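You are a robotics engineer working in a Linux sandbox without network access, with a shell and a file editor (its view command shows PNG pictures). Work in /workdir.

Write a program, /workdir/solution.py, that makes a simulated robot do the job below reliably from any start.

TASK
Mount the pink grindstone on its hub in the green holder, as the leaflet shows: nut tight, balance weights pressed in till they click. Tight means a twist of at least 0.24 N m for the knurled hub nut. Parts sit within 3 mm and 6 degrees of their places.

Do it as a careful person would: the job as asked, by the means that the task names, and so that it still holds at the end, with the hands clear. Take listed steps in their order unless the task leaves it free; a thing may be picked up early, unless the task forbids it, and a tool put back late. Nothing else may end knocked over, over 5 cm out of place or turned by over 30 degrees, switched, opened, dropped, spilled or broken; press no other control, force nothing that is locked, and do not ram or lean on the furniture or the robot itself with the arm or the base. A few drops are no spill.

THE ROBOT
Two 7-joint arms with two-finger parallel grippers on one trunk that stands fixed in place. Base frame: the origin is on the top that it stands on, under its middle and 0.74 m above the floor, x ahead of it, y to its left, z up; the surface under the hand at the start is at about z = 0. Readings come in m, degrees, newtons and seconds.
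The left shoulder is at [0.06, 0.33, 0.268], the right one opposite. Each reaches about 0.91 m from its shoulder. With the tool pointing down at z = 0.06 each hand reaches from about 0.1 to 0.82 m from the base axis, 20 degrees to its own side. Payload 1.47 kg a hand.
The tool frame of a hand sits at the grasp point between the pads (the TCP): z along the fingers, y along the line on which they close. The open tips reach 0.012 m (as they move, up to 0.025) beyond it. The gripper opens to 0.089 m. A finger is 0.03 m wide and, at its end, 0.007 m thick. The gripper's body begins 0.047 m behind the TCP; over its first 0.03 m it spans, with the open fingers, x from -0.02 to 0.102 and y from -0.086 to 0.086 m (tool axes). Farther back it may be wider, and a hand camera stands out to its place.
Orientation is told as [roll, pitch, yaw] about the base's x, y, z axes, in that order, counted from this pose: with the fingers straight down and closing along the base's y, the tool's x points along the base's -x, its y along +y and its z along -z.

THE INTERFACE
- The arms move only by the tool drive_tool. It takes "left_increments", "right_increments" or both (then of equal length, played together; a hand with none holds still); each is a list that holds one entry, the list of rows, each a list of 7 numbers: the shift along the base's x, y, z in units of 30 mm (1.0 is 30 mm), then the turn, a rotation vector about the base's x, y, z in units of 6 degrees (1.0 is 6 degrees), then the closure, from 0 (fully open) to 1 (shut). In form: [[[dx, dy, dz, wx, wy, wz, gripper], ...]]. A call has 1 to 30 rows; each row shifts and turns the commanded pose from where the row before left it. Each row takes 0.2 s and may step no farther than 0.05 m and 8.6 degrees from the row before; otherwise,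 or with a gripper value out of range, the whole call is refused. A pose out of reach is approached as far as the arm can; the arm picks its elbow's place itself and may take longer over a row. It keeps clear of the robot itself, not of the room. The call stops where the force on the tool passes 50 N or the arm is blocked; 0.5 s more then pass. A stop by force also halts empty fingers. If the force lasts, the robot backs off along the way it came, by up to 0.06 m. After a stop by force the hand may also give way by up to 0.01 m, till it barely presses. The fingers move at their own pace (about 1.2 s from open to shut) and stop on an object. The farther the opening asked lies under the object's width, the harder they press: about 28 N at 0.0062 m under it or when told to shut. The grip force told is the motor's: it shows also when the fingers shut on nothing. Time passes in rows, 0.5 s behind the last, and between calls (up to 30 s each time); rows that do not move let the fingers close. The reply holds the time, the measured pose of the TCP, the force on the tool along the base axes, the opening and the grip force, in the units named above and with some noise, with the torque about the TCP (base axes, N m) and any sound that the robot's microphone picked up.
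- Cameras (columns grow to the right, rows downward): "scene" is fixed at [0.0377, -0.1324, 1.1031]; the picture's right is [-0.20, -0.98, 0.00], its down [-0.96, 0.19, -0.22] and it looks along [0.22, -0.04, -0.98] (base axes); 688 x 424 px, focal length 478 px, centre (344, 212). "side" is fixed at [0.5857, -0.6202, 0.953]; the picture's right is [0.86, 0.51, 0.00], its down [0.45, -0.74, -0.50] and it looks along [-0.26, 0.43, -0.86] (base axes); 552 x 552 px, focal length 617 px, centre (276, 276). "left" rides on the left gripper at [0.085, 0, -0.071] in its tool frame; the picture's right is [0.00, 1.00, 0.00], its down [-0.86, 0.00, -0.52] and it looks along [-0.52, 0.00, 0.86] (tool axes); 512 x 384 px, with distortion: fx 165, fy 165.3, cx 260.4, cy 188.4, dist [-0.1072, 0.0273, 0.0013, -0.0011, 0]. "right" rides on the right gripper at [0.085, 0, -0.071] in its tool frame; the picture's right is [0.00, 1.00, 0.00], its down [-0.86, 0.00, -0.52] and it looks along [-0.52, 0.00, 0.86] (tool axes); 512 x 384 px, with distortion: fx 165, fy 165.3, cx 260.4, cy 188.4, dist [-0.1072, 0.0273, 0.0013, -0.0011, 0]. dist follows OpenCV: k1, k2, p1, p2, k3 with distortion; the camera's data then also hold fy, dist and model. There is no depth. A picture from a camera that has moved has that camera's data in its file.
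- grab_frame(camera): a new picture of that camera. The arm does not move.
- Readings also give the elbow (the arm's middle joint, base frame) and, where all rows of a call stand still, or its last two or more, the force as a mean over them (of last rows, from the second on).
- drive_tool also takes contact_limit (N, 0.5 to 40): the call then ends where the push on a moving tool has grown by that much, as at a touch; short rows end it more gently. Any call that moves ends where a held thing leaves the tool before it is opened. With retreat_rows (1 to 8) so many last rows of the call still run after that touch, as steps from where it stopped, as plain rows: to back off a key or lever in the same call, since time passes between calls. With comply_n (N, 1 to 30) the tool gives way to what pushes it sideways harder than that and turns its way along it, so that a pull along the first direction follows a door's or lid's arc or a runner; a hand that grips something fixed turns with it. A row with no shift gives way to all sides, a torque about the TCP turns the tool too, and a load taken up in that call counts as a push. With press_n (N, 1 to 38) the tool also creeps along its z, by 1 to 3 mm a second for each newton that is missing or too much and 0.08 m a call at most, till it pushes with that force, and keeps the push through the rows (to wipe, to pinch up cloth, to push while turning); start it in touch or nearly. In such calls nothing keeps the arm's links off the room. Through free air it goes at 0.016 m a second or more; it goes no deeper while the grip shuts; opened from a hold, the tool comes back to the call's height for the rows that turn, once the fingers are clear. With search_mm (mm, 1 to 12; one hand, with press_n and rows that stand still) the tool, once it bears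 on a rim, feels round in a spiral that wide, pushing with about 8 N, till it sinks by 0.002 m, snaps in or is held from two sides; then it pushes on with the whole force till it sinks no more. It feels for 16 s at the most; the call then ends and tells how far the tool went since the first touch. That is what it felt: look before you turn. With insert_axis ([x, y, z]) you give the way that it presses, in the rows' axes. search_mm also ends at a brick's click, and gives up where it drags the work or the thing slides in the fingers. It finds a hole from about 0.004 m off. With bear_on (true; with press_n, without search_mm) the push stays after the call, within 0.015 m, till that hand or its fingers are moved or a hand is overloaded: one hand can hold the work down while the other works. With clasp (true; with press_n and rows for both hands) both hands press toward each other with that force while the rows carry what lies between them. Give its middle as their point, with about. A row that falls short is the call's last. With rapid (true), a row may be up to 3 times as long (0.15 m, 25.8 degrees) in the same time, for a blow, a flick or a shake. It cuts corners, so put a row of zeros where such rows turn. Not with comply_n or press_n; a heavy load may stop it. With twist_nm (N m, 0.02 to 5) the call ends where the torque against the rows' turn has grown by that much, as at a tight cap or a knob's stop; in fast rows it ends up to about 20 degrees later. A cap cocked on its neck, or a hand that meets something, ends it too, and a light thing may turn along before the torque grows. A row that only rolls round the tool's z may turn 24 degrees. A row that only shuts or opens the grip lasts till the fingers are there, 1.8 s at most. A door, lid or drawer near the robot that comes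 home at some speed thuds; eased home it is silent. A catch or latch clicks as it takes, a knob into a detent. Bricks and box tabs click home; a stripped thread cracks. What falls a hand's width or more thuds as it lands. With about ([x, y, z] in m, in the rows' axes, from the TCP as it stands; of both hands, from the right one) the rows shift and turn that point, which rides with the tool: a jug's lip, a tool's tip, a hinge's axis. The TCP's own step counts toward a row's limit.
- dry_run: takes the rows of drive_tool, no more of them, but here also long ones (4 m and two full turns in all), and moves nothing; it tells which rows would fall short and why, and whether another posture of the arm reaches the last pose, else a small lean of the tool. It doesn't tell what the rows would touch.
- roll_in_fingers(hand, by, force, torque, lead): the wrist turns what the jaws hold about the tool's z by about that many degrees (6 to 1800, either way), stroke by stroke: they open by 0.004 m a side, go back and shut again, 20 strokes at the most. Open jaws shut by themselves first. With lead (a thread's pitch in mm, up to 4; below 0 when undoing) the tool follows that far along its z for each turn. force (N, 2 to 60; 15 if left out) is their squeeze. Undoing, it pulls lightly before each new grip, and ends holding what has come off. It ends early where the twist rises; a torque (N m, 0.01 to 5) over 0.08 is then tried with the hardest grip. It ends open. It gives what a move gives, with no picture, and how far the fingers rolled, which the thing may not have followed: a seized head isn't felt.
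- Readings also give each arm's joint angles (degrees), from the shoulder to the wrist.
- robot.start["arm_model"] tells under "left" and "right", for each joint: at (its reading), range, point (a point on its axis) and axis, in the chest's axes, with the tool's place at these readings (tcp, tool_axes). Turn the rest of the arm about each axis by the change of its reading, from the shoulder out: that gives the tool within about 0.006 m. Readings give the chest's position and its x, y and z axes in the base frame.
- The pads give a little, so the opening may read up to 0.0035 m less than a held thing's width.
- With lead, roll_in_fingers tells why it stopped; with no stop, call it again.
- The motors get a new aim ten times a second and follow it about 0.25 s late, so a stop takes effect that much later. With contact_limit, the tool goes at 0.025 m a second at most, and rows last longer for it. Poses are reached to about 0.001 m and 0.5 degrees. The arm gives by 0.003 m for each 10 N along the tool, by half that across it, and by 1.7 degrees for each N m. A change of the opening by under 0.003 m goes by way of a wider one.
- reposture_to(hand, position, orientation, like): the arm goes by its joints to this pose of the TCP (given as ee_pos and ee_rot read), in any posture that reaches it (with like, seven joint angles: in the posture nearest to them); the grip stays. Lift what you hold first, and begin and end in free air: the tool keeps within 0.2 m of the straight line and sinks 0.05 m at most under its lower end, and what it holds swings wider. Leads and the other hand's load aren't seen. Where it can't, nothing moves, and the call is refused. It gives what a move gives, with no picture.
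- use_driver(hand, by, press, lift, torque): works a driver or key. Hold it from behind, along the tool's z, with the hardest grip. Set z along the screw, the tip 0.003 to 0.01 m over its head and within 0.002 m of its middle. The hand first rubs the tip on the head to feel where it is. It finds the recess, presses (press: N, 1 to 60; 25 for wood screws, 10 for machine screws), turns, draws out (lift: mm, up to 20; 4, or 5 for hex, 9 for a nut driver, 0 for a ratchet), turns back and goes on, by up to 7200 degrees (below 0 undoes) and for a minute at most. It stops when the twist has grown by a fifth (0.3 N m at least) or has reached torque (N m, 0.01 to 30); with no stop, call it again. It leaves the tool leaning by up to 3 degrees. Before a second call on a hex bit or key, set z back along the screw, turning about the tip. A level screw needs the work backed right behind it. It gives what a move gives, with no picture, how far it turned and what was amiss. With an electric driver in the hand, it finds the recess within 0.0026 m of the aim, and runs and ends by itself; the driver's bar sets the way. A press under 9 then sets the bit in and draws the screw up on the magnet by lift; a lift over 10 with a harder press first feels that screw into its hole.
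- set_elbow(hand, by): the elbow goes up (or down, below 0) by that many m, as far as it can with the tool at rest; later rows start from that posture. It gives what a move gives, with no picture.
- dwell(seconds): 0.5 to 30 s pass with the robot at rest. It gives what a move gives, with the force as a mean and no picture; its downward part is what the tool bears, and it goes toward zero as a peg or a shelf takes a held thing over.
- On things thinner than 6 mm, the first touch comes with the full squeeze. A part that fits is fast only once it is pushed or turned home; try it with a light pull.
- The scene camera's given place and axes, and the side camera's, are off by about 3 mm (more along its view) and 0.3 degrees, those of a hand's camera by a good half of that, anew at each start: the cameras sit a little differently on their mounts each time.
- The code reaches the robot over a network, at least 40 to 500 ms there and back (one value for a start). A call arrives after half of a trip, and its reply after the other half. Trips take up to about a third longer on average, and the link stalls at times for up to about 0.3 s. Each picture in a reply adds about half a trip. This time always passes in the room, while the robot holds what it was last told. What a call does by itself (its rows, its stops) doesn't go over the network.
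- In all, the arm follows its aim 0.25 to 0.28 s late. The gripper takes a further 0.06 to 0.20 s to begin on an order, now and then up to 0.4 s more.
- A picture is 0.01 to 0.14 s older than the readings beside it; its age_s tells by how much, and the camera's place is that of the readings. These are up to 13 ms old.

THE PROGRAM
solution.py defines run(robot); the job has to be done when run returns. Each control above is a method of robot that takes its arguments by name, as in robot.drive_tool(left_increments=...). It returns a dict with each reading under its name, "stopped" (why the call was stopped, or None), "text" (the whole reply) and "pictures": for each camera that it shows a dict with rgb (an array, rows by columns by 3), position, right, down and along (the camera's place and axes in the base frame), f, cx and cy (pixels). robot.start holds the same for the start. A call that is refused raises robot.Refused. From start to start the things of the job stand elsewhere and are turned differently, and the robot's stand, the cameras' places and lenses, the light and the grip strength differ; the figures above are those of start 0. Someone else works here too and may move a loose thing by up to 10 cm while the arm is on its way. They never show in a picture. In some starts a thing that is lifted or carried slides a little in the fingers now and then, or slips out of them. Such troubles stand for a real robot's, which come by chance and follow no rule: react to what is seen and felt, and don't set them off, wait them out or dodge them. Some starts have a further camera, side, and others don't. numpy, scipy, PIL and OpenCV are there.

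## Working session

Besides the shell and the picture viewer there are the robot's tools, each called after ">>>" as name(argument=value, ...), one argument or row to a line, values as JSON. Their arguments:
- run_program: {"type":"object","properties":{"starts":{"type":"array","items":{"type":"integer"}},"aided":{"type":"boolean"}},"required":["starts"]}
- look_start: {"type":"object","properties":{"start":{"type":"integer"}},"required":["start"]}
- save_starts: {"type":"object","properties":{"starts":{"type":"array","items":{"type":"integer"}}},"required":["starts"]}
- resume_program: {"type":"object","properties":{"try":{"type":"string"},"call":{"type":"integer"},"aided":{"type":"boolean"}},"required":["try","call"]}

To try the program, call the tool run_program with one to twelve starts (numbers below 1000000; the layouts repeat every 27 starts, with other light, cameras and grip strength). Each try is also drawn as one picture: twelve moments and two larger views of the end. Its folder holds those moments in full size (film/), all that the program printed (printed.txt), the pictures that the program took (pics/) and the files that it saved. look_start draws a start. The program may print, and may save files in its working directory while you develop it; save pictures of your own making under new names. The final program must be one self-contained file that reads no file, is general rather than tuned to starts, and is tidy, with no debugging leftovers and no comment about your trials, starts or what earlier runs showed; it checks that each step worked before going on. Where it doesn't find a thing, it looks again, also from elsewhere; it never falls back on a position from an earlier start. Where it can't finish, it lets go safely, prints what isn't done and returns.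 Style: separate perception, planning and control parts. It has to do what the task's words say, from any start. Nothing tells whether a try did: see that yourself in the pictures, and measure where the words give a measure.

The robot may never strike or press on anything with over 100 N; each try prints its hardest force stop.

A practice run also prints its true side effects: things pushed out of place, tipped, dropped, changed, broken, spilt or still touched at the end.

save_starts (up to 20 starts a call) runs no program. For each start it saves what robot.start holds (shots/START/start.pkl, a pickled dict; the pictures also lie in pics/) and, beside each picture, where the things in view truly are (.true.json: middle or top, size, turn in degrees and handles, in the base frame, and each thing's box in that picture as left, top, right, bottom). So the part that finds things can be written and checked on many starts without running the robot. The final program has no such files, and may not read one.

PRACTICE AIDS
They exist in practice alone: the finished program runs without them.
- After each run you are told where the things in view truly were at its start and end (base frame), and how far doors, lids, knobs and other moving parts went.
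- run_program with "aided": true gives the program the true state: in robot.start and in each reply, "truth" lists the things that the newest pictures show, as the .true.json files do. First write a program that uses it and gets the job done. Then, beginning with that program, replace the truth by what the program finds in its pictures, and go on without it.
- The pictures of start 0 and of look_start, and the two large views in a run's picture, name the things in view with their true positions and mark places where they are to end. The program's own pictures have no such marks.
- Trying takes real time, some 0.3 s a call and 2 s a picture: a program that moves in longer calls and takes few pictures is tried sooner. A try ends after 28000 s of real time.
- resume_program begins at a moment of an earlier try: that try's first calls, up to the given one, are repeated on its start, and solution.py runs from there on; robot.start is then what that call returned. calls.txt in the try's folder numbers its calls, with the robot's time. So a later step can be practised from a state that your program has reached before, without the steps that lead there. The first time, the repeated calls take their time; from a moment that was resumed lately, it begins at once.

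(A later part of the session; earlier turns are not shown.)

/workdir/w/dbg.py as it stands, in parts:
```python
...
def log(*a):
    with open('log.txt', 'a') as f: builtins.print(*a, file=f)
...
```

>>> run_program(
  starts=[10,3,8],
  aided=true,
)

```text
start 10: the program ran to its end; ended at 915 s after 478 calls; force stops 0; side effects: none; picture: runs/015_start10/film.png
truly, at the start (base frame, m): wheel hub middle [0.203, 0.226, 0.035], turned -147.0 degrees; blue card blotter middle [0.433, 0.235, 0.021], turned -104.0 degrees; pink grindstone middle [0.369, -0.309, 0.038], turned -99.0 degrees; blue card blotter middle [0.41, 0.142, 0.021], turned -104.0 degrees; outer flange middle [0.279, 0.067, 0.006], turned -123.0 degrees; knurled hub nut middle [0.13, -0.104, 0.01], turned -11.0 degrees; brass balance weight middle [0.21, -0.262, 0.012], turned 159.0 degrees; brass balance weight middle [0.32, -0.198, 0.012], turned -134.0 degrees; brass balance weight middle [0.179, -0.137, 0.012], turned -69.0 degrees; leaflet middle [0.634, -0.068, 0.133], turned -94.0 degrees; wheel rest middle [0.369, -0.309, 0.019], turned -99.0 degrees; blotter board middle [0.422, 0.189, 0.013], turned -104.0 degrees; weight block middle [0.255, -0.31, 0.007], turned -90.0 degrees
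truly, at the end (base frame, m): wheel hub middle [0.33, -0.075, 0.066], turned 178.0 degrees; blue card blotter middle [0.33, -0.075, 0.056], turned -106.0 degrees; pink grindstone middle [0.33, -0.075, 0.065], turned -88.0 degrees; blue card blotter middle [0.33, -0.075, 0.073], turned -106.0 degrees; outer flange middle [0.33, -0.075, 0.08], turned -140.0 degrees; knurled hub nut middle [0.33, -0.075, 0.095], turned 17.0 degrees; brass balance weight middle [0.316, -0.058, 0.091], turned 166.0 degrees; brass balance weight middle [0.219, -0.206, 0.006], turned -86.0 degrees; brass balance weight middle [0.352, -0.071, 0.091], turned -73.0 degrees; weight block middle [0.255, -0.31, 0.007], turned -90.0 degrees; wheel rest middle [0.369, -0.309, 0.019], turned -100.0 degrees; blotter board middle [0.422, 0.189, 0.013], turned -104.0 degrees; leaflet middle [0.634, -0.068, 0.133], turned -94.0 degrees
SNAP ['heard: snap']
SNAP ['heard: snap']
Stopped: no hand has room to take the weight at [ 0.22  -0.206  0.006] to its place. Not done: press in the third weight.

start 3: the program ran to its end; ended at 425 s after 267 calls; force stops 0; side effects: none; picture: runs/015_start3/film.png
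truly, at the start (base frame, m): wheel hub middle [0.22, 0.332, 0.035], turned 68.0 degrees; blue card blotter middle [0.417, 0.322, 0.021], turned -116.0 degrees; pink grindstone middle [0.352, -0.205, 0.038], turned -122.0 degrees; blue card blotter middle [0.376, 0.235, 0.021], turned -116.0 degrees; outer flange middle [0.329, 0.069, 0.006], turned -167.0 degrees; knurled hub nut middle [0.109, -0.139, 0.01], turned 11.0 degrees; brass balance weight middle [0.243, -0.005, 0.012], turned 71.0 degrees; brass balance weight middle [0.184, -0.115, 0.012], turned 120.0 degrees; brass balance weight middle [0.346, -0.35, 0.012], turned 64.0 degrees; wheel rest middle [0.352, -0.205, 0.019], turned -122.0 degrees; weight block middle [0.255, -0.31, 0.007], turned -90.0 degrees; leaflet middle [0.596, -0.073, 0.133], turned -92.0 degrees; blotter board middle [0.396, 0.278, 0.013], turned -116.0 degrees; black crate middle [0.67, -0.485, 0.052], turned -87.0 degrees
truly, at the end (base frame, m): wheel hub middle [0.33, -0.075, 0.066], turned 0.0 degrees; blue card blotter middle [0.417, 0.322, 0.021], turned -116.0 degrees; pink grindstone middle [0.35, -0.2, 0.038], turned -126.0 degrees; blue card blotter middle [0.33, -0.075, 0.056], turned -85.0 degrees; outer flange middle [0.329, 0.069, 0.006], turned -167.0 degrees; knurled hub nut middle [0.109, -0.139, 0.01], turned 11.0 degrees; brass balance weight middle [0.243, -0.005, 0.012], turned 71.0 degrees; brass balance weight middle [0.184, -0.115, 0.012], turned 120.0 degrees; brass balance weight middle [0.346, -0.35, 0.012], turned 64.0 degrees; wheel rest middle [0.351, -0.201, 0.019], turned -124.0 degrees; weight block middle [0.255, -0.31, 0.007], turned -90.0 degrees; leaflet middle [0.596, -0.073, 0.133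], turned -92.0 degrees; black crate middle [0.67, -0.485, 0.052], turned -87.0 degrees; blotter board middle [0.396, 0.278, 0.013], turned -116.0 degrees
Stopped: it failed 6 times. Not done: put on the stone; put on the second blotter; put on the outer flange; set the nut on the stud; tighten the nut; find the flange's holes; press in the first weight; press in the second weight; press in the third weight.

start 8: the program ran to its end; ended at 967 s after 597 calls; force stops 0; side effects: none; picture: runs/015_start8/film.png
truly, at the start (base frame, m): wheel hub middle [0.359, 0.399, 0.035], turned 25.0 degrees; blue card blotter middle [0.262, 0.235, 0.021], turned -108.0 degrees; pink grindstone middle [0.323, -0.284, 0.038], turned -88.0 degrees; blue card blotter middle [0.233, 0.144, 0.021], turned -108.0 degrees; outer flange middle [0.169, 0.038, 0.006], turned 19.0 degrees; knurled hub nut middle [0.182, -0.184, 0.01], turned -146.0 degrees; brass balance weight middle [0.178, -0.117, 0.012], turned 119.0 degrees; brass balance weight middle [0.339, -0.174, 0.012], turned 121.0 degrees; brass balance weight middle [0.43, -0.298, 0.012], turned 166.0 degrees; wheel rest middle [0.323, -0.284, 0.019], turned -88.0 degrees; weight block middle [0.255, -0.31, 0.007], turned -90.0 degrees; leaflet middle [0.644, -0.066, 0.133], turned -98.0 degrees; blotter board middle [0.248, 0.19, 0.013], turned -108.0 degrees; black crate middle [0.67, -0.485, 0.052], turned -87.0 degrees
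truly, at the end (base frame, m): wheel hub middle [0.33, -0.075, 0.066], turned -179.0 degrees; blue card blotter middle [0.33, -0.075, 0.056], turned 178.0 degrees; pink grindstone middle [0.33, -0.075, 0.065], turned -77.0 degrees; blue card blotter middle [0.33, -0.075, 0.073], turned -137.0 degrees; outer flange middle [0.33, -0.075, 0.08], turned -26.0 degrees; knurled hub nut middle [0.33, -0.075, 0.095], turned -147.0 degrees; brass balance weight middle [0.352, -0.073, 0.092], turned 111.0 degrees; brass balance weight middle [0.321, -0.095, 0.091], turned 102.0 degrees; brass balance weight middle [0.317, -0.057, 0.092], turned -107.0 degrees; blotter board middle [0.248, 0.19, 0.013], turned -108.0 degrees; wheel rest middle [0.324, -0.285, 0.019], turned -88.0 degrees; weight block middle [0.255, -0.31, 0.007], turned -90.0 degrees; leaflet middle [0.644, -0.066, 0.133], turned -98.0 degrees
the nut slipped out of the left hand; looking for it
SNAP []
SNAP []
SNAP ['heard: snap']
```

```bash
cd /workdir && grep -v -E '^   view|dwell|repos' runs/015_start10/log.txt | cut -c1-175 | sed -n '/>> grasp \[hub/,/done: put on the second/p' | head -150
```

```text
>> grasp [hub [202.7 226.6  -0. ] ax [0. 0.]; right [203. 191. 180.] yaw -90 pitch 15 c0.4; hub [-12.7   0.   55.7] ax [14.8  0. ]]
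     77.0 drive r  [202.3 210.7 109.6] [-0.1, 15.2, -90.1] F [-0.5, -1.1, 1.2] Mz 0.0 w 0.0393 0.1  
   FIT confirm hub [202.4 226.8  -0. ] ax [0. 0.] s0.62 ERR [-0.6  0.8 -0.5] tilt 0 yaw -147.0
     80.1 drive r  [202.6 214.   99. ] [-0.1, 15.2, -90.1] F [0.6, -0.3, -0.3] Mz -0.02 w 0.0393 0.0  
     81.5 drive r  [202.8 213.7  98.8] [0.0, 14.7, -90.1] F [0.1, 0.3, 0.2] Mz 0.04 w 0.0393 0.0  
     82.8 drive r  [202.8 213.4  99.2] [0.0, 15.0, -89.8] F [0.3, 0.2, 0.5] Mz 0.0 w 0.0393 0.1  
     84.3 drive r  [201.4 212.9  98.9] [0.0, 15.0, -89.7] F [0.3, 0.1, -0.3] Mz -0.02 w 0.0393 0.1  
     87.5 drive r contact_limit=5 [202.3 224.2  57.1] [-0.1, 14.9, -90.2] F [-0.1, -0.2, -0.3] Mz 0.01 w 0.0393 0.1  
     88.8 drive r contact_limit=5 [203.5 224.2  56.8] [-0.1, 14.9, -90.2] F [0.2, 0.0, -0.5] Mz -0.01 w 0.0393 0.1  
     90.3 drive r contact_limit=5 [202.2 225.   57.1] [0.4, 15.0, -89.6] F [0.5, 0.4, 0.1] Mz 0.03 w 0.0393 0.1  
     91.7 drive r contact_limit=5 [202.3 224.9  57. ] [-0.2, 15.4, -90.2] F [-0.1, -1.3, -0.3] Mz -0.01 w 0.0393 0.0  
     93.2 drive r  [202.4 225.   57.1] [-0.2, 15.4, -90.3] F [0.1, 0.0, -1.0] Mz -0.03 w 0.0243 28.0  
     94.8 drive r  [202.1 224.5  65.3] [-0.2, 15.4, -90.2] F [0.1, -0.4, -4.2] Mz 0.04 w 0.0243 27.9  
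     97.2 drive r  [202.6 190.6 179.8] [0.0, 15.0, -90.2] F [-0.1, -0.3, -3.1] Mz 0.0 w 0.0243 27.9  
<< grasp True
   FIT check_grip hub [326.8 -76.9 118.4] ax [2.1 2. ] s0.54 ERR [-0.9 -1.7 -5.2] tilt 0 yaw 169.0
   HELD hub moved [-3.5 -0.   3.9] pitch 15.0 -> 18.0 before: ERR [ 0.8  0.  -0.5] tilt 0 yaw 169.0
    106.3 drive r contact_limit=6 [329.8 -76.  117.6] [0.1, 17.9, -134.8] F [0.3, 0.6, -3.7] Mz 0.01 w 0.0243 28.1  
    107.8 drive r contact_limit=6 [329.5 -74.8 118.4] [0.2, 17.9, -135.3] F [0.0, 0.3, -4.6] Mz 0.01 w 0.0243 27.7  
    109.2 drive r contact_limit=6 [329.6 -74.9 117.1] [-0.3, 18.1, -135.0] F [0.0, -0.7, -4.7] Mz 0.02 w 0.0243 28.2  
    110.5 drive r contact_limit=6 [330.1 -75.7 118. ] [0.2, 17.8, -134.8] F [-0.2, -0.2, -4.4] Mz -0.01 w 0.0243 27.4  
   FIT check_grip hub [332.9 -73.   56.7] ax [-4.5 -4.2] s0.55 ERR [-1.8 -1.5 -5. ] tilt 2 yaw 169.0
   HELD hub moved [ 0.  -0.1 -0.2] pitch 18.0 -> 11.6 before: ERR [-1.7 -1.6 -5.3] tilt 2 yaw 169.0
    113.9 drive r contact_limit=6 [332.1 -73.  109.6] [-0.3, 11.8, -135.2] F [1.1, -0.3, -3.7] Mz 0.01 w 0.0243 28.0  
    115.2 drive r contact_limit=6 [332.3 -74.2 109.2] [0.1, 11.5, -135.1] F [0.2, 0.4, -3.8] Mz 0.02 w 0.0243 27.9  
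    116.7 drive r contact_limit=6 [331.6 -72.1 109.7] [0.1, 11.5, -135.1] F [-0.2, 0.0, -4.1] Mz 0.05 w 0.0243 28.1  
    118.1 drive r contact_limit=6 [332.  -73.2 109.5] [0.1, 11.5, -134.7] F [0.4, 0.2, -4.6] Mz 0.02 w 0.0243 27.5  
<< rise 0.0161
    120.5 drive r contact_limit=5 [331.  -73.2 101.3] [0.0, 11.4, -134.6] F [-0.7, 0.2, -2.5] Mz 0.01 w 0.0243 27.4  STOP stopped in row 8 (right hand): the force on the tool 
<< rise 0.0079
    122.4 drive r press_n=6 twist_nm=0.15 [331.4 -72.5  96.7] [0.0, 11.7, -120.8] F [0.6, 1.3, -3.5] Mz 0.04 w 0.025 27.5  STOP stopped in row 6 (right hand): the torque grew 
    125.2 drive r press_n=6 [331.9 -72.5  90.4] [0.0, 11.8, -120.8] F [-1.5, -3.3, 0.3] Mz 0.07 w 0.025 27.6  
>> release [right]
    127.0 drive r  [331.7 -72.5  90.3] [0.0, 11.7, -120.9] F [-0.2, -0.2, 0.3] Mz 0.0 w 0.0392 0.2  
    128.8 drive r  [329.9 -75.3 103.2] [0.0, 11.7, -120.9] F [-1.0, 0.1, 0.2] Mz -0.01 w 0.0392 0.1  
    130.6 drive r  [329.7 -75.8 152.5] [0.0, 11.7, -120.9] F [-0.3, -0.1, 0.4] Mz -0.01 w 0.0392 0.1  
<< release hub [330.6 -74.6  29. ] ax [-0.1 -0.2]
>> inspect [right; hub; 0.0320]
   FIT inspect hub [329.9 -74.7  30. ] ax [1.1 0.4] s0.63 ERR [ 0.5  0.6 -1.5] tilt 0 yaw -180.0
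<< inspect True
## done: put the hub in the holder
   cpu 3.2
    142.9 drive r  [ 352.7 -117.5  154.2] [-0.1, 0.0, -31.0] F [-0.4, -0.2, -0.2] Mz 0.01 w 0.0726 0.1  
   FIT confirm blotter [433.5 235.3  20. ] ax [0. 0.] s0.88 ERR [0.5 0.3 0. ] tilt 0 yaw -104.0
>> grasp [blotter [433.5 235.3  20. ] ax [0. 0.]; right [433. 235. 140.] yaw -180 pitch 0 c1.9; blotter [ 0.   0.  17.2] ax [0. 0.]]
    151.5 drive r  [433.9 235.   56.4] [-0.2, -0.1, 180.0] F [-1.2, -0.5, -0.2] Mz -0.01 w 0.0726 0.0  
   FIT confirm blotter [434.2 235.1  20. ] ax [0. 0.] s0.84 ERR [1.2 0.1 0. ] tilt 0 yaw -104.0
    154.6 drive r  [433.8 234.9  52.7] [-0.2, -0.1, 180.0] F [-0.3, 0.3, 0.0] Mz 0.01 w 0.0726 0.1  
    156.0 drive r  [434.4 235.1  51.8] [0.3, 0.0, 180.0] F [0.5, -0.7, 0.9] Mz -0.01 w 0.0726 0.0  
    157.3 drive r  [434.2 235.8  53.3] [-0.1, 0.2, 180.0] F [-0.5, 0.5, 0.3] Mz -0.02 w 0.0726 0.0  
    158.7 drive r  [434.2 235.1  51.9] [0.0, 0.2, 180.0] F [0.0, -1.0, 0.4] Mz -0.01 w 0.0726 0.1  
    160.4 drive r contact_limit=5 [434.3 234.6  37.7] [0.0, -0.3, 180.0] F [0.0, -0.7, -0.4] Mz 0.04 w 0.0726 0.0  
    161.9 drive r contact_limit=5 [433.9 235.5  36.7] [-0.1, 0.2, 180.0] F [-1.0, 0.0, 0.1] Mz 0.03 w 0.0726 0.1  
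    163.3 drive r contact_limit=5 [434.2 234.7  37.8] [0.0, -0.3, 180.0] F [-0.2, 0.5, 0.6] Mz 0.0 w 0.0726 0.0  
    164.6 drive r contact_limit=5 [434.7 235.8  37.4] [-0.1, 0.2, 180.0] F [0.2, -0.5, 1.0] Mz 0.0 w 0.0726 0.1  
    166.2 drive r  [434.6 235.9  37.1] [-0.1, 0.2, 180.0] F [-0.8, 0.2, 0.2] Mz 0.0 w 0.056 1.2  
    168.0 drive r  [434.6 235.3  45.2] [-0.1, 0.2, 180.0] F [0.1, -0.4, -0.4] Mz 0.02 w 0.056 1.1  
    170.2 drive r  [432.4 235.6 139.9] [0.4, -0.1, 180.0] F [-0.2, -0.4, 0.0] Mz 0.01 w 0.056 1.9  
<< grasp True
   FIT check_grip blotter [329.1 -75.2 121.8] ax [ 0.2 -0. ] s0.79 ERR [ 0.1 -0.2 -1.2] tilt 1 yaw -104.0
   HELD blotter moved [-1.3  0.1  1.4] pitch 0.0 -> 0.0 before: ERR [ 1.4 -0.1  0.2] tilt 1 yaw -104.0
    177.1 drive r contact_limit=6 [331.  -75.3 111.4] [0.0, 0.2, -180.0] F [0.8, 0.2, -0.7] Mz -0.03 w 0.056 1.8  
    178.5 drive r contact_limit=6 [332.  -74.9 111.7] [-0.1, 0.2, -180.0] F [-0.4, 0.0, 0.2] Mz -0.01 w 0.056 1.5  
    179.9 drive r contact_limit=6 [332.1 -74.9 111.6] [0.0, -0.3, -180.0] F [0.1, -0.2, 0.1] Mz 0.0 w 0.056 1.9  
    181.2 drive r contact_limit=6 [330.7 -74.2 111.5] [-0.1, 0.2, -180.0] F [-0.7, -0.3, -0.1] Mz -0.01 w 0.056 1.4  
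   FIT check_grip blotter [329.  -74.1  92.9] ax [-0.3 -0.1] s0.77 ERR [ 0.  -0.1 -1.1] tilt 0 yaw -104.0
   HELD blotter moved [-0.1 -0.   0.1] pitch 0.0 -> -0.1 before: ERR [ 0.1 -0.2 -1. ] tilt 0 yaw -104.0
    184.6 drive r contact_limit=6 [332.3 -74.6 102.9] [0.0, -0.3, -180.0] F [0.1, -0.6, 0.3] Mz -0.02 w 0.056 1.5  
    186.0 drive r contact_limit=6 [332.5 -75.8 103.9] [0.1, -0.3, -180.0] F [-0.6, -0.2, -0.2] Mz 0.01 w 0.056 2.3  
    187.4 drive r contact_limit=6 [331.  -75.1 103. ] [0.0, 0.2, -179.9] F [0.0, -0.2, -0.2] Mz 0.02 w 0.056 2.0  
    188.7 drive r contact_limit=6 [331.9 -74.9 103.9] [0.0, 0.2, -180.0] F [0.6, 0.5, -0.1] Mz 0.01 w 0.056 1.9  
<< rise 0.0303
    193.4 drive r contact_limit=3 [332.5 -74.7  76.3] [0.0, -0.3, -179.9] F [0.1, 0.1, -0.1] Mz -0.01 w 0.056 5.0  STOP stopped in row 19 (right hand): the force on the tool c
>> release [right]
    194.8 drive r  [332.4 -74.7  76.2] [0.0, -0.3, -179.9] F [-0.1, 0.0, -0.3] Mz 0.04 w 0.0718 0.0  
    196.6 drive r  [332.3 -74.8  91.3] [0.0, -0.2, -179.9] F [-0.1, -0.4, -1.5] Mz 0.01 w 0.0718 0.1  
    198.5 drive r  [332.5 -74.9 152.7] [0.0, -0.3, -180.0] F [0.4, -0.1, -0.3] Mz -0.01 w 0.0718 0.1  
<< release blotter [330.6 -74.8  57.7] ax [0.2 0. ]
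>> inspect [right; blotter; 0.0550]
   FIT inspect blotter [330.  -74.9  52.5] ax [-2.7 -2.1] s0.83 ERR [-0.   0.1 -2.5] tilt 0 yaw -105.0
<< inspect False
    210.1 drive l  [313.8 421.9 307.8] [0.0, -0.2, -159.9] F [-0.8, -0.2, -0.3] Mz -0.01 w 0.0718 0.0  
   FIT confirm blotter [329.8 -75.   52.5] ax [-2.7 -2.2] s0.80 ERR [-0.3 -0.1 -2.5] tilt 0 yaw -105.0
>> grasp [blotter [329.8 -75.   52.5] ax [-2.7 -2.2]; left [330. -75. 140.] yaw 90 pitch 0 c1.8; blotter [ 0.   0.  17.2] ax [0. 0.]]
    218.6 drive l  [329.3 -74.7  88.6] [0.1, -0.2, 90.0] F [-0.5, -0.1, -0.1] Mz -0.03 w 0.0718 0.2  
   FIT confirm blotter [329.6 -75.9  52.5] ax [-2.7 -2.2] s0.67 ERR [-0.4 -0.9 -2.5] tilt 0 yaw -105.0
    221.8 drive l  [330.  -76.1  84.3] [0.0, 0.3, 90.0] F [1.0, 0.1, -0.3] Mz 0.02 w 0.0718 0.0  
    223.2 drive l  [329.8 -75.1  85.2] [-0.4, -0.2, 90.0] F [-0.2, 0.6, 0.1] Mz -0.02 w 0.0718 0.1  
    224.6 drive l  [329.  -76.4  85.4] [0.1, -0.1, 90.0] F [-0.6, 0.2, -0.4] Mz 0.0 w 0.0718 0.0  
    226.0 drive l  [330.3 -75.8  84.1] [0.0, 0.3, 90.0] F [0.0, 0.1, 0.1] Mz -0.03 w 0.0718 0.0  
    227.8 drive l contact_limit=5 [329.6 -75.6  70.1] [0.1, -0.2, 90.0] F [1.0, 0.2, 0.6] Mz 0.01 w 0.0718 0.0  
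    229.2 drive l contact_limit=5 [329.8 -75.7  69.1] [0.1, -0.2, 90.0] F [-0.3, 0.9, -0.4] Mz 0.01 w 0.0718 0.1  
    230.6 drive l contact_limit=5 [329.5 -75.9  69.9] [0.0, 0.3, 90.0] F [0.2, 0.7, 0.8] Mz 0.01 w 0.0718 0.0  
    232.5 drive l  [329.4 -76.   70.2] [-0.1, 0.3, 90.1] F [1.7, 1.0, 0.0] Mz 0.02 w 0.0579 10.9  
    234.1 drive l  [329.3 -75.8  75.8] [-0.1, 0.3, 90.0] F [1.8, -0.4, -3.8] Mz -0.01 w 0.0579 10.6  
    236.1 drive l  [329.9 -75.9 143. ] [0.0, 0.0, 90.0] F [-0.2, 0.0, -4.4] Mz -0.01 w 0.0579 11.0  
<< grasp True
   FIT check_grip blotter [329.6 -74.2 124.1] ax [0.  2.7] s0.61 ERR [-0.4  0.8 -0.9] tilt 2 yaw -105.0
   HELD blotter moved [-1.4  0.2 -0.8] pitch 0.0 -> -2.7 before: ERR [-0.2 -0.6 -1.7] tilt 2 yaw -105.0
    241.7 drive l contact_limit=6 [330.9 -77.  109.4] [0.2, -2.7, 90.1] F [0.3, 0.2, -3.6] Mz 0.0 w 0.0579 11.2  
    243.1 drive l contact_limit=6 [330.3 -78.  110. ] [-0.3, -2.7, 90.1] F [1.1, 0.2, -4.0] Mz -0.02 w 0.0579 10.5  
    244.4 drive l contact_limit=6 [329.9 -76.9 109.7] [0.2, -2.6, 89.6] F [0.2, 0.6, -3.0] Mz 0.0 w 0.0579 10.4  
    245.8 drive l contact_limit=6 [330.1 -77.9 110.6] [0.2, -2.6, 90.1] F [-0.3, 0.2, -3.9] Mz -0.02 w 0.0579 10.6  
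   FIT check_grip blotter [329.9 -75.4  93.6] ax [ 0.2 -0.1] s0.60 ERR [-0.1  0.6 -1.4] tilt 1 yaw -105.0
   HELD blotter moved [-0.  -0.1  0.1] pitch -2.7 -> -2.5 before: ERR [-0.2  0.6 -1.3] tilt 1 yaw -105.0
    249.2 drive l contact_limit=6 [329.7 -77.5 101.3] [-0.3, -2.7, 90.1] F [-0.6, -0.2, -4.2] Mz 0.03 w 0.0579 10.4  
    250.5 drive l contact_limit=6 [330.3 -76.7 101.6] [0.1, -2.7, 90.1] F [0.0, 0.2, -3.5] Mz -0.01 w 0.0579 10.4  
    251.9 drive l contact_limit=6 [330.6 -77.6 102.6] [0.0, -2.7, 90.1] F [-0.3, 0.2, -3.8] Mz -0.02 w 0.0579 10.9  
    253.4 drive l contact_limit=6 [330.3 -77.7 102.2] [-0.1, -2.1, 90.1] F [0.4, -0.1, -3.2] Mz 0.01 w 0.0579 10.5  
<< rise 0.0303
    258.5 drive l contact_limit=3 [330.2 -77.2  70.5] [0.0, -2.2, 90.1] F [-0.1, 0.0, -3.6] Mz -0.04 w 0.0579 11.2  STOP stopped in row 22 (left hand): the force on the tool c
>> release [left]
    259.9 drive l  [330.2 -77.2  70.5] [0.0, -2.2, 90.1] F [0.3, 0.4, 0.0] Mz 0.0 w 0.0714 0.1  
    261.6 drive l  [330.5 -78.3  85.1] [-0.1, -2.1, 90.1] F [0.4, -0.3, -0.2] Mz 0.02 w 0.0714 0.0  
    263.6 drive l  [329.1 -78.1 153.7] [-0.1, -2.1, 90.1] F [-0.2, 0.2, 0.3] Mz -0.01 w 0.0714 0.1  
<< release blotter [330.  -74.9  53.6] ax [-0.   0.3]
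>> inspect [left; blotter; 0.0550]
   FIT inspect blotter [330.2 -75.5  53.9] ax [-1.   1.4] s0.81 ERR [ 0.2 -0.4 -1.1] tilt 0 yaw -105.0
<< inspect True
## done: put on the first blotter
>> take [stone [ 368.9 -308.8   30. ] ax [0. 0.]; Cradle(opening=0.068, touch=-0.005, bearings={'left': np.float64(110.0), 'right': np.float64(290.0)}, swing=15.0)]
    273.6 drive l  [288.1 -50.8 154. ] [0.0, 0.0, 180.0] F [0.0, 0.9, 0.7] Mz 0.0 w 0.0675 0.0  
    277.7 drive r  [ 314.  -422.3  307.8] [0.1, 0.1, 160.0] F [-0.3, -0.2, -0.6] Mz -0.02 w 0.0682 0.0  
   FIT confirm stone [ 369.2 -309.1   30. ] ax [0. 0.] s0.72 ERR [ 0.2 -0.1  0. ] tilt 0 yaw -99.0
    286.4 drive l  [ 336.9 -219.3   76.6] [0.1, 32.9, 110.0] F [0.8, 0.6, -0.9] Mz -0.02 w 0.0675 0.2  
    286.4 drive r  [ 401.8 -397.1   77.7] [-0.2, 33.0, -70.0] F [-0.7, 0.1, -0.4] Mz 0.0 w 0.0682 0.1  
   FIT confirm stone [ 369.4 -309.    30. ] ax [0. 0.] s0.68 ERR [ 0.4 -0.   0. ] tilt 0 yaw -99.0
    292.3 drive l contact_limit=6 [ 336.3 -219.6   33. ] [0.1, 32.9, 110.0] F [-0.4, 0.4, -0.1] Mz -0.01 w 0.0675 0.0  
    292.3 drive r contact_limit=6 [ 401.9 -398.9   32.4] [-0.2, 33.0, -70.0] F [-0.4, -0.7, 0.1] Mz -0.02 w 0.0682 0.0  
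    294.1 drive l contact_limit=6 [ 339.4 -225.3   32. ] [0.1, 32.9, 110.0] F [0.3, -1.2, 0.1] Mz -0.02 w 0.0675 0.0  
    294.1 drive r contact_limit=6 [ 400.  -392.6   32.3] [-0.2, 33.0, -70.0] F [0.1, -0.6, -0.6] Mz -0.01 w 0.0682 0.0  
    295.8 drive l  [ 339.6 -227.4   32.3] [0.1, 32.9, 110.0] F [0.3, -0.5, -0.4] Mz 0.01 w 0.0675 0.1  
    295.8 drive r  [ 399.6 -391.7   32.4] [-0.2, 33.0, -70.0] F [-0.9, -0.6, -0.3] Mz -0.01 w 0.0682 0.0  
    297.4 drive l  [ 340.1 -228.8   32.4] [0.1, 32.8, 110.0] F [0.4, -0.7, -0.5] Mz 0.03 w 0.0675 0.0  
    297.4 drive r  [ 398.4 -389.7   32.2] [-0.2, 33.0, -70.0] F [-0.5, 0.1, -0.5] Mz 0.04 w 0.0682 0.0  
    299.0 drive l  [ 341.4 -229.    31.9] [0.1, 32.7, 110.1] F [-0.1, 3.1, -1.8] Mz 0.06 w 0.0675 0.7  
    299.0 drive r  [ 397.8 -389.2   32.4] [-0.1, 32.9, -69.8] F [-0.1, -1.5, -3.0] Mz 0.08 w 0.0682 0.0  
    300.6 drive l  [ 341.6 -229.2   31.9] [0.1, 32.7, 110.1] F [-0.5, 5.3, -1.2] Mz 0.03 w 0.0679 0.7  
    300.6 drive r  [ 397.9 -389.2   32.2] [0.0, 32.8, -69.8] F [0.6, -4.6, -1.2] Mz 0.11 w 0.0687 1.3  
    302.2 drive l  [ 341.7 -229.2   31.8] [0.1, 32.7, 110.1] F [-0.9, 5.3, -1.2] Mz 0.05 w 0.0679 1.1  
    302.2 drive r  [ 397.9 -389.    32.3] [0.0, 32.8, -69.8] F [0.1, -5.9, -1.7] Mz 0.14 w 0.0687 1.5  
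    304.4 drive l  [ 341.6 -228.9   42. ] [0.2, 32.5, 110.1] F [-0.1, 4.8, -4.0] Mz 0.0 w 0.0679 0.8  
    304.4 drive r  [ 397.8 -388.4   43.8] [-0.1, 32.8, -69.9] F [-0.1, -5.1, -2.4] Mz 0.1 w 0.0687 1.9  
    306.0 drive l  [ 341.8 -229.3   42.1] [0.2, 32.4, 110.1] F [-1.4, 5.0, -2.4] Mz 0.04 w 0.0679 2.0  
    306.0 drive r  [ 398.  -388.8   43.9] [-0.1, 32.8, -69.9] F [1.0, -6.2, -2.7] Mz 0.09 w 0.0687 1.3  
    309.0 drive l  [ 341.9 -230.   123.1] [0.2, 32.4, 110.2] F [-1.6, 5.6, -2.9] Mz 0.03 w 0.0679 1.9  
    309.0 drive r  [ 398.1 -389.3  124.9] [-0.1, 32.7, -69.9] F [1.6, -6.5, -2.9] Mz 0.07 w 0.0687 0.8  
<< take True
   FIT check_hold stone [ 369.7 -309.2  121.6] ax [-0.   0.8] s0.67 ERR [-0.3 -0.1 -0.4] tilt 1 yaw -100.0
    316.3 drive l  [282.   -5.5 126.4] [-0.4, 31.7, 125.2] F [-1.8, 5.5, -2.9] Mz 0.13 w 0.0679 1.5  
```

```bash
cd /workdir && cat > w/lg.sh <<'E'
#!/bin/bash
# lg.sh run from to : compact log
grep -v -E '^   view|dwell|repos|cpu' runs/$1/log.txt | sed -n "/$2/,/$3/p" | sed -E 's/drive //; s/contact_limit=/c/; s/stopped in row/row/; s/ +/ /g; s/, /,/g; s/ax \[0\. 0\.\]//; s/np.float64//g; s/\(right hand\)|\(left hand\)//' | cut -c1-${W:-150}
E
chmod +x w/lg.sh; w/lg.sh 015_start10 '<< take True' 'done: put on the stone'; w/lg.sh 015_start10 'done: put on the stone' 'done: find' | grep -v -E '^ [0-9.]+ [lr] (c[56] )?\[[^S]*$'
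```

```text
<< take True
 FIT check_hold stone [ 369.7 -309.2 121.6] ax [-0. 0.8] s0.67 ERR [-0.3 -0.1 -0.4] tilt 1 yaw -100.0
 316.3 l [282. -5.5 126.4] [-0.4,31.7,125.2] F [-1.8,5.5,-2.9] Mz 0.13 w 0.0679 1.5 
 316.3 r [ 377.7 -144.4 124.4] [0.5,33.5,-54.6] F [2.1,-6.3,-3.1] Mz 0.14 w 0.0687 1.3 
 FIT check_hold stone [329.7 -74.4 123.1] ax [ 0.3 -0.4] s0.65 ERR [-0.3 0.6 0.1] tilt 1 yaw -85.0
 320.6 l [282.4 -5.9 108.7] [-0.3,32.3,125.1] F [-3.3,5.5,-2.1] Mz 0.16 w 0.0682 1.9 
 320.6 r [ 378.4 -144.8 109. ] [0.3,32.9,-54.6] F [2.9,-7.2,-3.8] Mz 0.16 w 0.0691 1.7 
 FIT check_hold stone [330.4 -75.7 106.5] ax [ 0.1 -0.3] s0.65 ERR [ 0.5 -0.7 -0.5] tilt 0 yaw -85.0
 325.0 l [281.5 -5. 89.6] [-0.3,32.3,125.1] F [-1.7,5.2,-2.2] Mz 0.12 w 0.0678 1.3 
 325.0 r [ 377.3 -143.9 90.4] [0.3,33.0,-54.6] F [1.9,-6.5,-3.1] Mz 0.15 w 0.0691 1.9 
 FIT check_hold stone [329.4 -74.4 87.9] ax [ 0.8 -1.5] s0.54 ERR [ 0.5 -0.6 -0.1] tilt 0 yaw -85.0
 328.7 l [281.9 -5.5 83. ] [0.0,34.5,125.4] F [-1.2,5.6,-3.4] Mz 0.14 w 0.0682 2.2 
 328.7 r [ 378.1 -144.2 89.1] [0.3,31.1,-54.8] F [1.2,-6.7,-3.2] Mz 0.22 w 0.069 1.3 
 331.6 l c8 [282. -4.5 68. ] [0.2,34.3,125.8] F [-1.3,0.5,-1.4] Mz 0.09 w 0.0679 0.4 STOP row 11 : the force on the tool change
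 331.6 r c8 [ 378.3 -145.8 74.3] [0.1,30.7,-55.2] F [3.2,-6.9,-0.3] Mz 0.04 w 0.0692 4.0 STOP row 11 : the force on the tool change
 333.4 l [279.4 -1.2 69. ] [0.1,34.4,125.5] F [-1.5,1.0,0.1] Mz -0.07 w 0.0676 0.7 STOP row 5 : the held thing left the tool;
 333.4 r [ 379.6 -146.7 74.8] [0.1,30.8,-54.8] F [0.5,-1.6,-0.1] Mz 0.06 w 0.068 0.0 STOP row 5 : the held thing left the tool;
 335.9 l [279.7 -1.1 133. ] [0.1,34.4,125.6] F [0.0,0.6,0.4] Mz 0.01 w 0.0676 0.0 
 335.9 r [ 378.8 -146. 132.8] [0.0,30.8,-54.9] F [-0.5,0.3,1.2] Mz 0.02 w 0.068 0.0 
>> inspect [right; stone; 0.0570]
 FIT inspect stone [329.2 -74.6 55.6] ax [-0.3 -0.2] s0.68 ERR [ 0.1 0.3 -1.4] tilt 0 yaw -86.0
<< inspect True
## done: put on the stone
## done: put on the stone
 FIT confirm blotter [409.5 142.3 20. ]  s0.88 ERR [-0.5 0.3 0. ] tilt 0 yaw -104.0
>> grasp [blotter [409.5 142.3 20. ] ; right [410. 142. 140.] yaw 0 pitch 0 c1.9; blotter [ 0. 0. 17.2] ax [0. 0.]]
 FIT confirm blotter [409.4 142.2 20. ]  s0.85 ERR [-0.6 0.2 0. ] tilt 0 yaw -104.0
<< grasp True
 FIT check_grip blotter [331.6 -74.9 121.7] ax [-0.3 -0.1] s0.78 ERR [ 0.6 0.1 -1.3] tilt 1 yaw -104.0
 HELD blotter moved [-1.2 0.2 1.3] pitch 0.0 -> 0.2 before: ERR [-0.6 -0.1 -0. ] tilt 1 yaw -104.0
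 FIT check_grip blotter [330.2 -75.1 92.3] ax [ 0.4 -0. ] s0.83 ERR [ 0.2 -0.1 -1.7] tilt 1 yaw -104.0
 HELD blotter moved [-0.2 0.1 0.2] pitch 0.2 -> 0.0 before: ERR [-0. -0.1 -1.6] tilt 1 yaw -104.0
<< rise 0.0119
 401.6 r c3 [328.5 -74.9 94.4] [0.0,0.4,0.0] F [-1.1,0.1,0.3] Mz -0.03 w 0.056 3.1 STOP row 8 : the force on the tool changed
>> release [right]
<< release blotter [329.7 -74.7 76. ] ax [0.4 0. ]
>> inspect [right; blotter; 0.0730]
 FIT inspect blotter [329.2 -74.7 71.2] ax [0. 0.9] s0.87 ERR [ 0.3 0.3 -0.8] tilt 0 yaw -104.0
<< inspect True
## done: put on the second blotter
 FIT confirm flange [279.6 67.3 0. ]  s0.80 ERR [0.6 0.3 0. ] tilt 0 yaw -123.0
>> grasp [flange [279.6 67.3 0. ] ; left [280. 67. 147.] yaw -90 pitch 0 c0.1; flange [-0. 0. 23.7] ax [0. 0.]]
 FIT confirm flange [279.5 68. -0. ]  s0.72 ERR [0.5 1. 0. ] tilt 0 yaw -123.0
<< grasp True
 FIT check_grip flange [329.5 -74.3 123.3] ax [-0.2 0.1] s0.63 ERR [0.5 0.7 0.3] tilt 0 yaw -138.0
 HELD flange moved [ 0.1 -0.1 -0.1] pitch 0.0 -> 0.2 before: ERR [0.6 0.6 0.2] tilt 0 yaw -138.0
 FIT check_grip flange [330.5 -75.3 91.5] ax [-0. 0.3] s0.60 ERR [ 0.5 0.7 -0.5] tilt 0 yaw -139.0
 HELD flange moved [-0.3 0.1 0.5] pitch 0.2 -> 0.5 before: ERR [0.5 1. 0. ] tilt 0 yaw -139.0
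<< rise 0.0108
 469.8 l c6 [329.5 -74.5 100.3] [0.1,0.2,-104.7] F [0.1,-0.3,-2.2] Mz -0.02 w 0.058 27.5 STOP row 9 : the force on the tool changed 
<< rise 0.0014
>> release [left]
<< release flange [329.5 -74.7 75.7] ax [-0. 0.3]
>> inspect [left; flange; 0.0743]
 FIT inspect flange [329.8 -74.7 72.5] ax [-1.1 -2.5] s0.79 ERR [-0.3 0.1 -1.5] tilt 0 yaw -138.0
<< inspect True
## done: put on the outer flange
 FIT confirm nut [ 130.4 -104.6 0. ]  s0.64 ERR [ 0.4 -0.6 -1. ] tilt 0 yaw -11.0
>> grasp [nut [ 130.4 -104.6 0. ] ; left [ 131. -105. 153.] yaw 135 pitch 0 c0.0; nut [-0. 0. 29.7] ax [0. 0.]]
 FIT confirm nut [ 130.7 -104.3 0. ]  s0.66 ERR [ 0.7 -0.3 -1. ] tilt 0 yaw -11.0
<< grasp True
 FIT check_grip nut [333.1 -75.2 125.8] ax [-4.1 0.1] s0.70 ERR [ 3.5 -0.2 1.8] tilt 0 yaw 35.0
 HELD nut moved [ 2.8 -0.1 -2.5] pitch 0.0 -> -4.0 before: ERR [ 0.7 -0.3 -0.7] tilt 0 yaw 35.0
 FIT check_grip nut [329.8 -75. 113.5] ax [0.2 0.3] s0.66 ERR [2.8 0.1 1.5] tilt 4 yaw 35.0
 HELD nut moved [-0.3 0.1 0.2] pitch -4.0 -> -3.3 before: ERR [3.1 0.1 1.6] tilt 4 yaw 35.0
<< rise 0.0095
 531.7 l c5 [327.9 -75.9 131. ] [-0.3,-3.1,180.0] F [-0.6,0.3,0.8] Mz 0.03 w 0.03 28.0 STOP row 5 : the force on the tool changed 
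<< rise 0.0072
 540.7 l press_n=5 search_mm=3 [330.8 -74.6 126.7] [0.3,-3.3,179.5] F [-0.3,-1.3,0.9] Mz -0.01 w 0.03 28.0 STOP row 3 : it sank and bears again,or is
 > the left tool went since the first touch: [0.0026,0.0017,-0.0043]
>> release [left]
<< release nut [332.5 -74.7 98.9] ax [-0. 0.3]
>> inspect [left; nut; 0.0960]
 FIT inspect nut [329.2 -73.4 95.4] ax [ 0.3 -2.7] s0.71 ERR [-0.8 0.2 -1.6] tilt 0 yaw 34.0
<< inspect True
## done: set the nut on the stud
 631.5 roll_ r by=1800 force=20 torque=0.31 lead=1.75 [329. -74.7 121.2] [-0.5,-0.4,64.1] F [0.5,0.2,-0.7] Mz -0.02 w 0.0442 0.0 
 > fingers rolled: 1060.0
 > strokes: 7
 693.0 roll_ r by=1800 force=20 torque=0.31 lead=1.75 [329.8 -74.8 116.8] [0.0,0.1,23.5] F [0.7,0.2,0.1] Mz -0.03 w 0.0442 0.0 
 > fingers rolled: 940.0
 > strokes: 6
 718.2 roll_ r by=1800 force=20 torque=0.31 lead=1.75 [329.9 -74.4 115.9] [-0.1,0.2,90.4] F [0.3,0.5,-0.4] Mz -0.02 w 0.0442 0.0 STOP the twist at the
 > fingers rolled: 134.0
 > strokes: 3
>> inspect [right; nut; 0.0863]
 FIT inspect nut [329.4 -75.3 86. ] ax [ 1.6 -0.4] s0.81 ERR [-0.3 -0.4 0. ] tilt 0 yaw 17.0
<< inspect True
## done: tighten the nut
<< find_holes [[[ 0.3515 -0.0708 0.0863]
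 [ 0.3156 -0.0578 0.0863]
 [ 0.3223 -0.0953 0.0863]]; 0.3451]
## done: find the flange's holes
```

```bash
cd /workdir && w/lg.sh 015_start10 'done: find' 'Stopped' | grep -v -E '^ [0-9.]+ [lr] (c[56] )?\[[^S]*$'
```

```text
## done: find the flange's holes
 FIT confirm weight [ 179.3 -137.2 0. ]  s0.82 ERR [ 0.3 -0.2 -0.5] tilt 0 yaw -69.0
>> grasp [weight [ 179.3 -137.2 0. ] ; left [ 190. -135. 158.] yaw 15 pitch 0 c0.0; weight [10.5 0. 35.4] ax [0. 0.]]
 FIT confirm weight [ 178.7 -137.3 0. ]  s0.79 ERR [-0.3 -0.3 -0.5] tilt 0 yaw -69.0
<< grasp True
 FIT check_grip weight [351.2 -70.7 122.9] ax [-1.1 -0.3] s0.70 ERR [-0. 0.2 -0.6] tilt 0 yaw -73.0
 HELD weight moved [-0. 0.1 0.3] pitch 0.0 -> 1.1 before: ERR [-0. 0.1 -0.3] tilt 0 yaw -73.0
 FIT check_grip weight [351.1 -71.4 98. ] ax [-0.7 -0.1] s0.65 ERR [-0. -0.5 -0.5] tilt 1 yaw -73.0
 HELD weight moved [-0.1 -0. -0.1] pitch 1.1 -> 2.0 before: ERR [-0.1 -0.5 -0.7] tilt 1 yaw -73.0
<< rise 0.0115
 798.3 l c10 [362. -69.2 113.5] [-0.4,2.3,10.4] F [-3.2,3.1,8.3] Mz -0.04 w 0.0122 27.8 
 > heard: snap
<< rise -0.0001
>> release [left]
<< release weight [351.2 -71.4 78.9] ax [0.2 0.4]
 FIT confirm weight [351.9 -71.5 79. ]  s0.78 ERR [-0.1 -0.5 -0.5] tilt 0 yaw -73.0
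## SNAP ['heard: snap']
## done: press in the first weight
 FIT confirm weight [ 320.1 -197.5 0. ]  s0.81 ERR [ 0.1 0.5 -0.5] tilt 0 yaw -134.0
>> grasp [weight [ 320.1 -197.5 0. ] ; left [ 320. -208. 158.] yaw 90 pitch 0 c0.0; weight [-10.5 0. 35.4] ax [0. 0.]]
 FIT confirm weight [ 321.2 -194.2 0. ]  s0.09 ERR [102.2 11.8 5.5] tilt 90 yaw -86.0
<< grasp False
 FIT confirm weight [ 319.7 -194.7 0. ]  s0.07 ERR [100.7 11.3 5.5] tilt 90 yaw -86.0
>> search_near [[ 0.3201 -0.1975 0.0115]]
>> note [[weight [ 210. -262.6 0. ] ; weight [ 208.5 -206.8 6. ] ax [57.1 4.7]]]
 FIT confirm weight [ 209.9 -262.1 0. ]  s0.78 ERR [-0.1 -0.1 -0.5] tilt 0 yaw 159.0
>> grasp [weight [ 209.9 -262.1 0. ] ; left [ 167. -188. 154.] yaw 120 pitch 28 c2.7; weight [ 3.3 0. 37.2] ax [26.9 0. ]]
 FIT confirm weight [ 209.7 -261.9 0. ]  s0.78 ERR [-0.3 0.1 -0.5] tilt 0 yaw 159.0
<< grasp True
 FIT check_grip weight [313.2 -56.2 124.3] ax [ 8.5 -10.2] s0.85 ERR [-0.1 0.8 1.5] tilt 1 yaw 167.0
 HELD weight moved [ 0.1 -0.3 -1.2] pitch 28.0 -> 41.4 before: ERR [0. 0.2 0.4] tilt 1 yaw 167.0
 FIT check_grip weight [315.1 -57.3 99.5] ax [-0.3 0.4] s0.87 ERR [-1. 1.7 1. ] tilt 13 yaw 167.0
 HELD weight moved [-0.1 0.2 -0.6] pitch 41.4 -> 40.6 before: ERR [-0.5 1.5 0.6] tilt 13 yaw 167.0
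 894.2 l c6 [300.8 -39.8 121.5] [0.0,41.0,130.1] F [-0.1,1.4,0.0] Mz 0.0 w 0.0118 28.3 STOP row 3 : the force on the tool changed 
<< rise 0.0176
 897.1 l c10 [300.5 -39.9 111.4] [-0.1,41.1,130.0] F [-0.3,1.4,1.4] Mz -0.01 w 0.0118 28.4 STOP row 11 : the force on the tool changed
<< rise 0.0075
 902.3 l press_n=10 search_mm=3 [301.1 -40.7 103.7] [0.0,42.1,130.4] F [0.2,0.5,0.9] Mz 0.04 w 0.0118 28.1 STOP row 3 : it sank and bears again,or is
 > the left tool went since the first touch: [0.0005,-0.0005,-0.0074]
 > heard: snap
>> release [left]
<< release weight [316.3 -58.4 79.2] ax [-1. 1.2]
 FIT confirm weight [316.8 -58. 79. ]  s0.77 ERR [ 0.8 0. -0.5] tilt 0 yaw 166.0
## SNAP ['heard: snap']
## done: press in the second weight
## Stopped: no hand has room to take the weight at [ 0.22 -0.206 0.006] to its place. Not done: press in the third weight.
```

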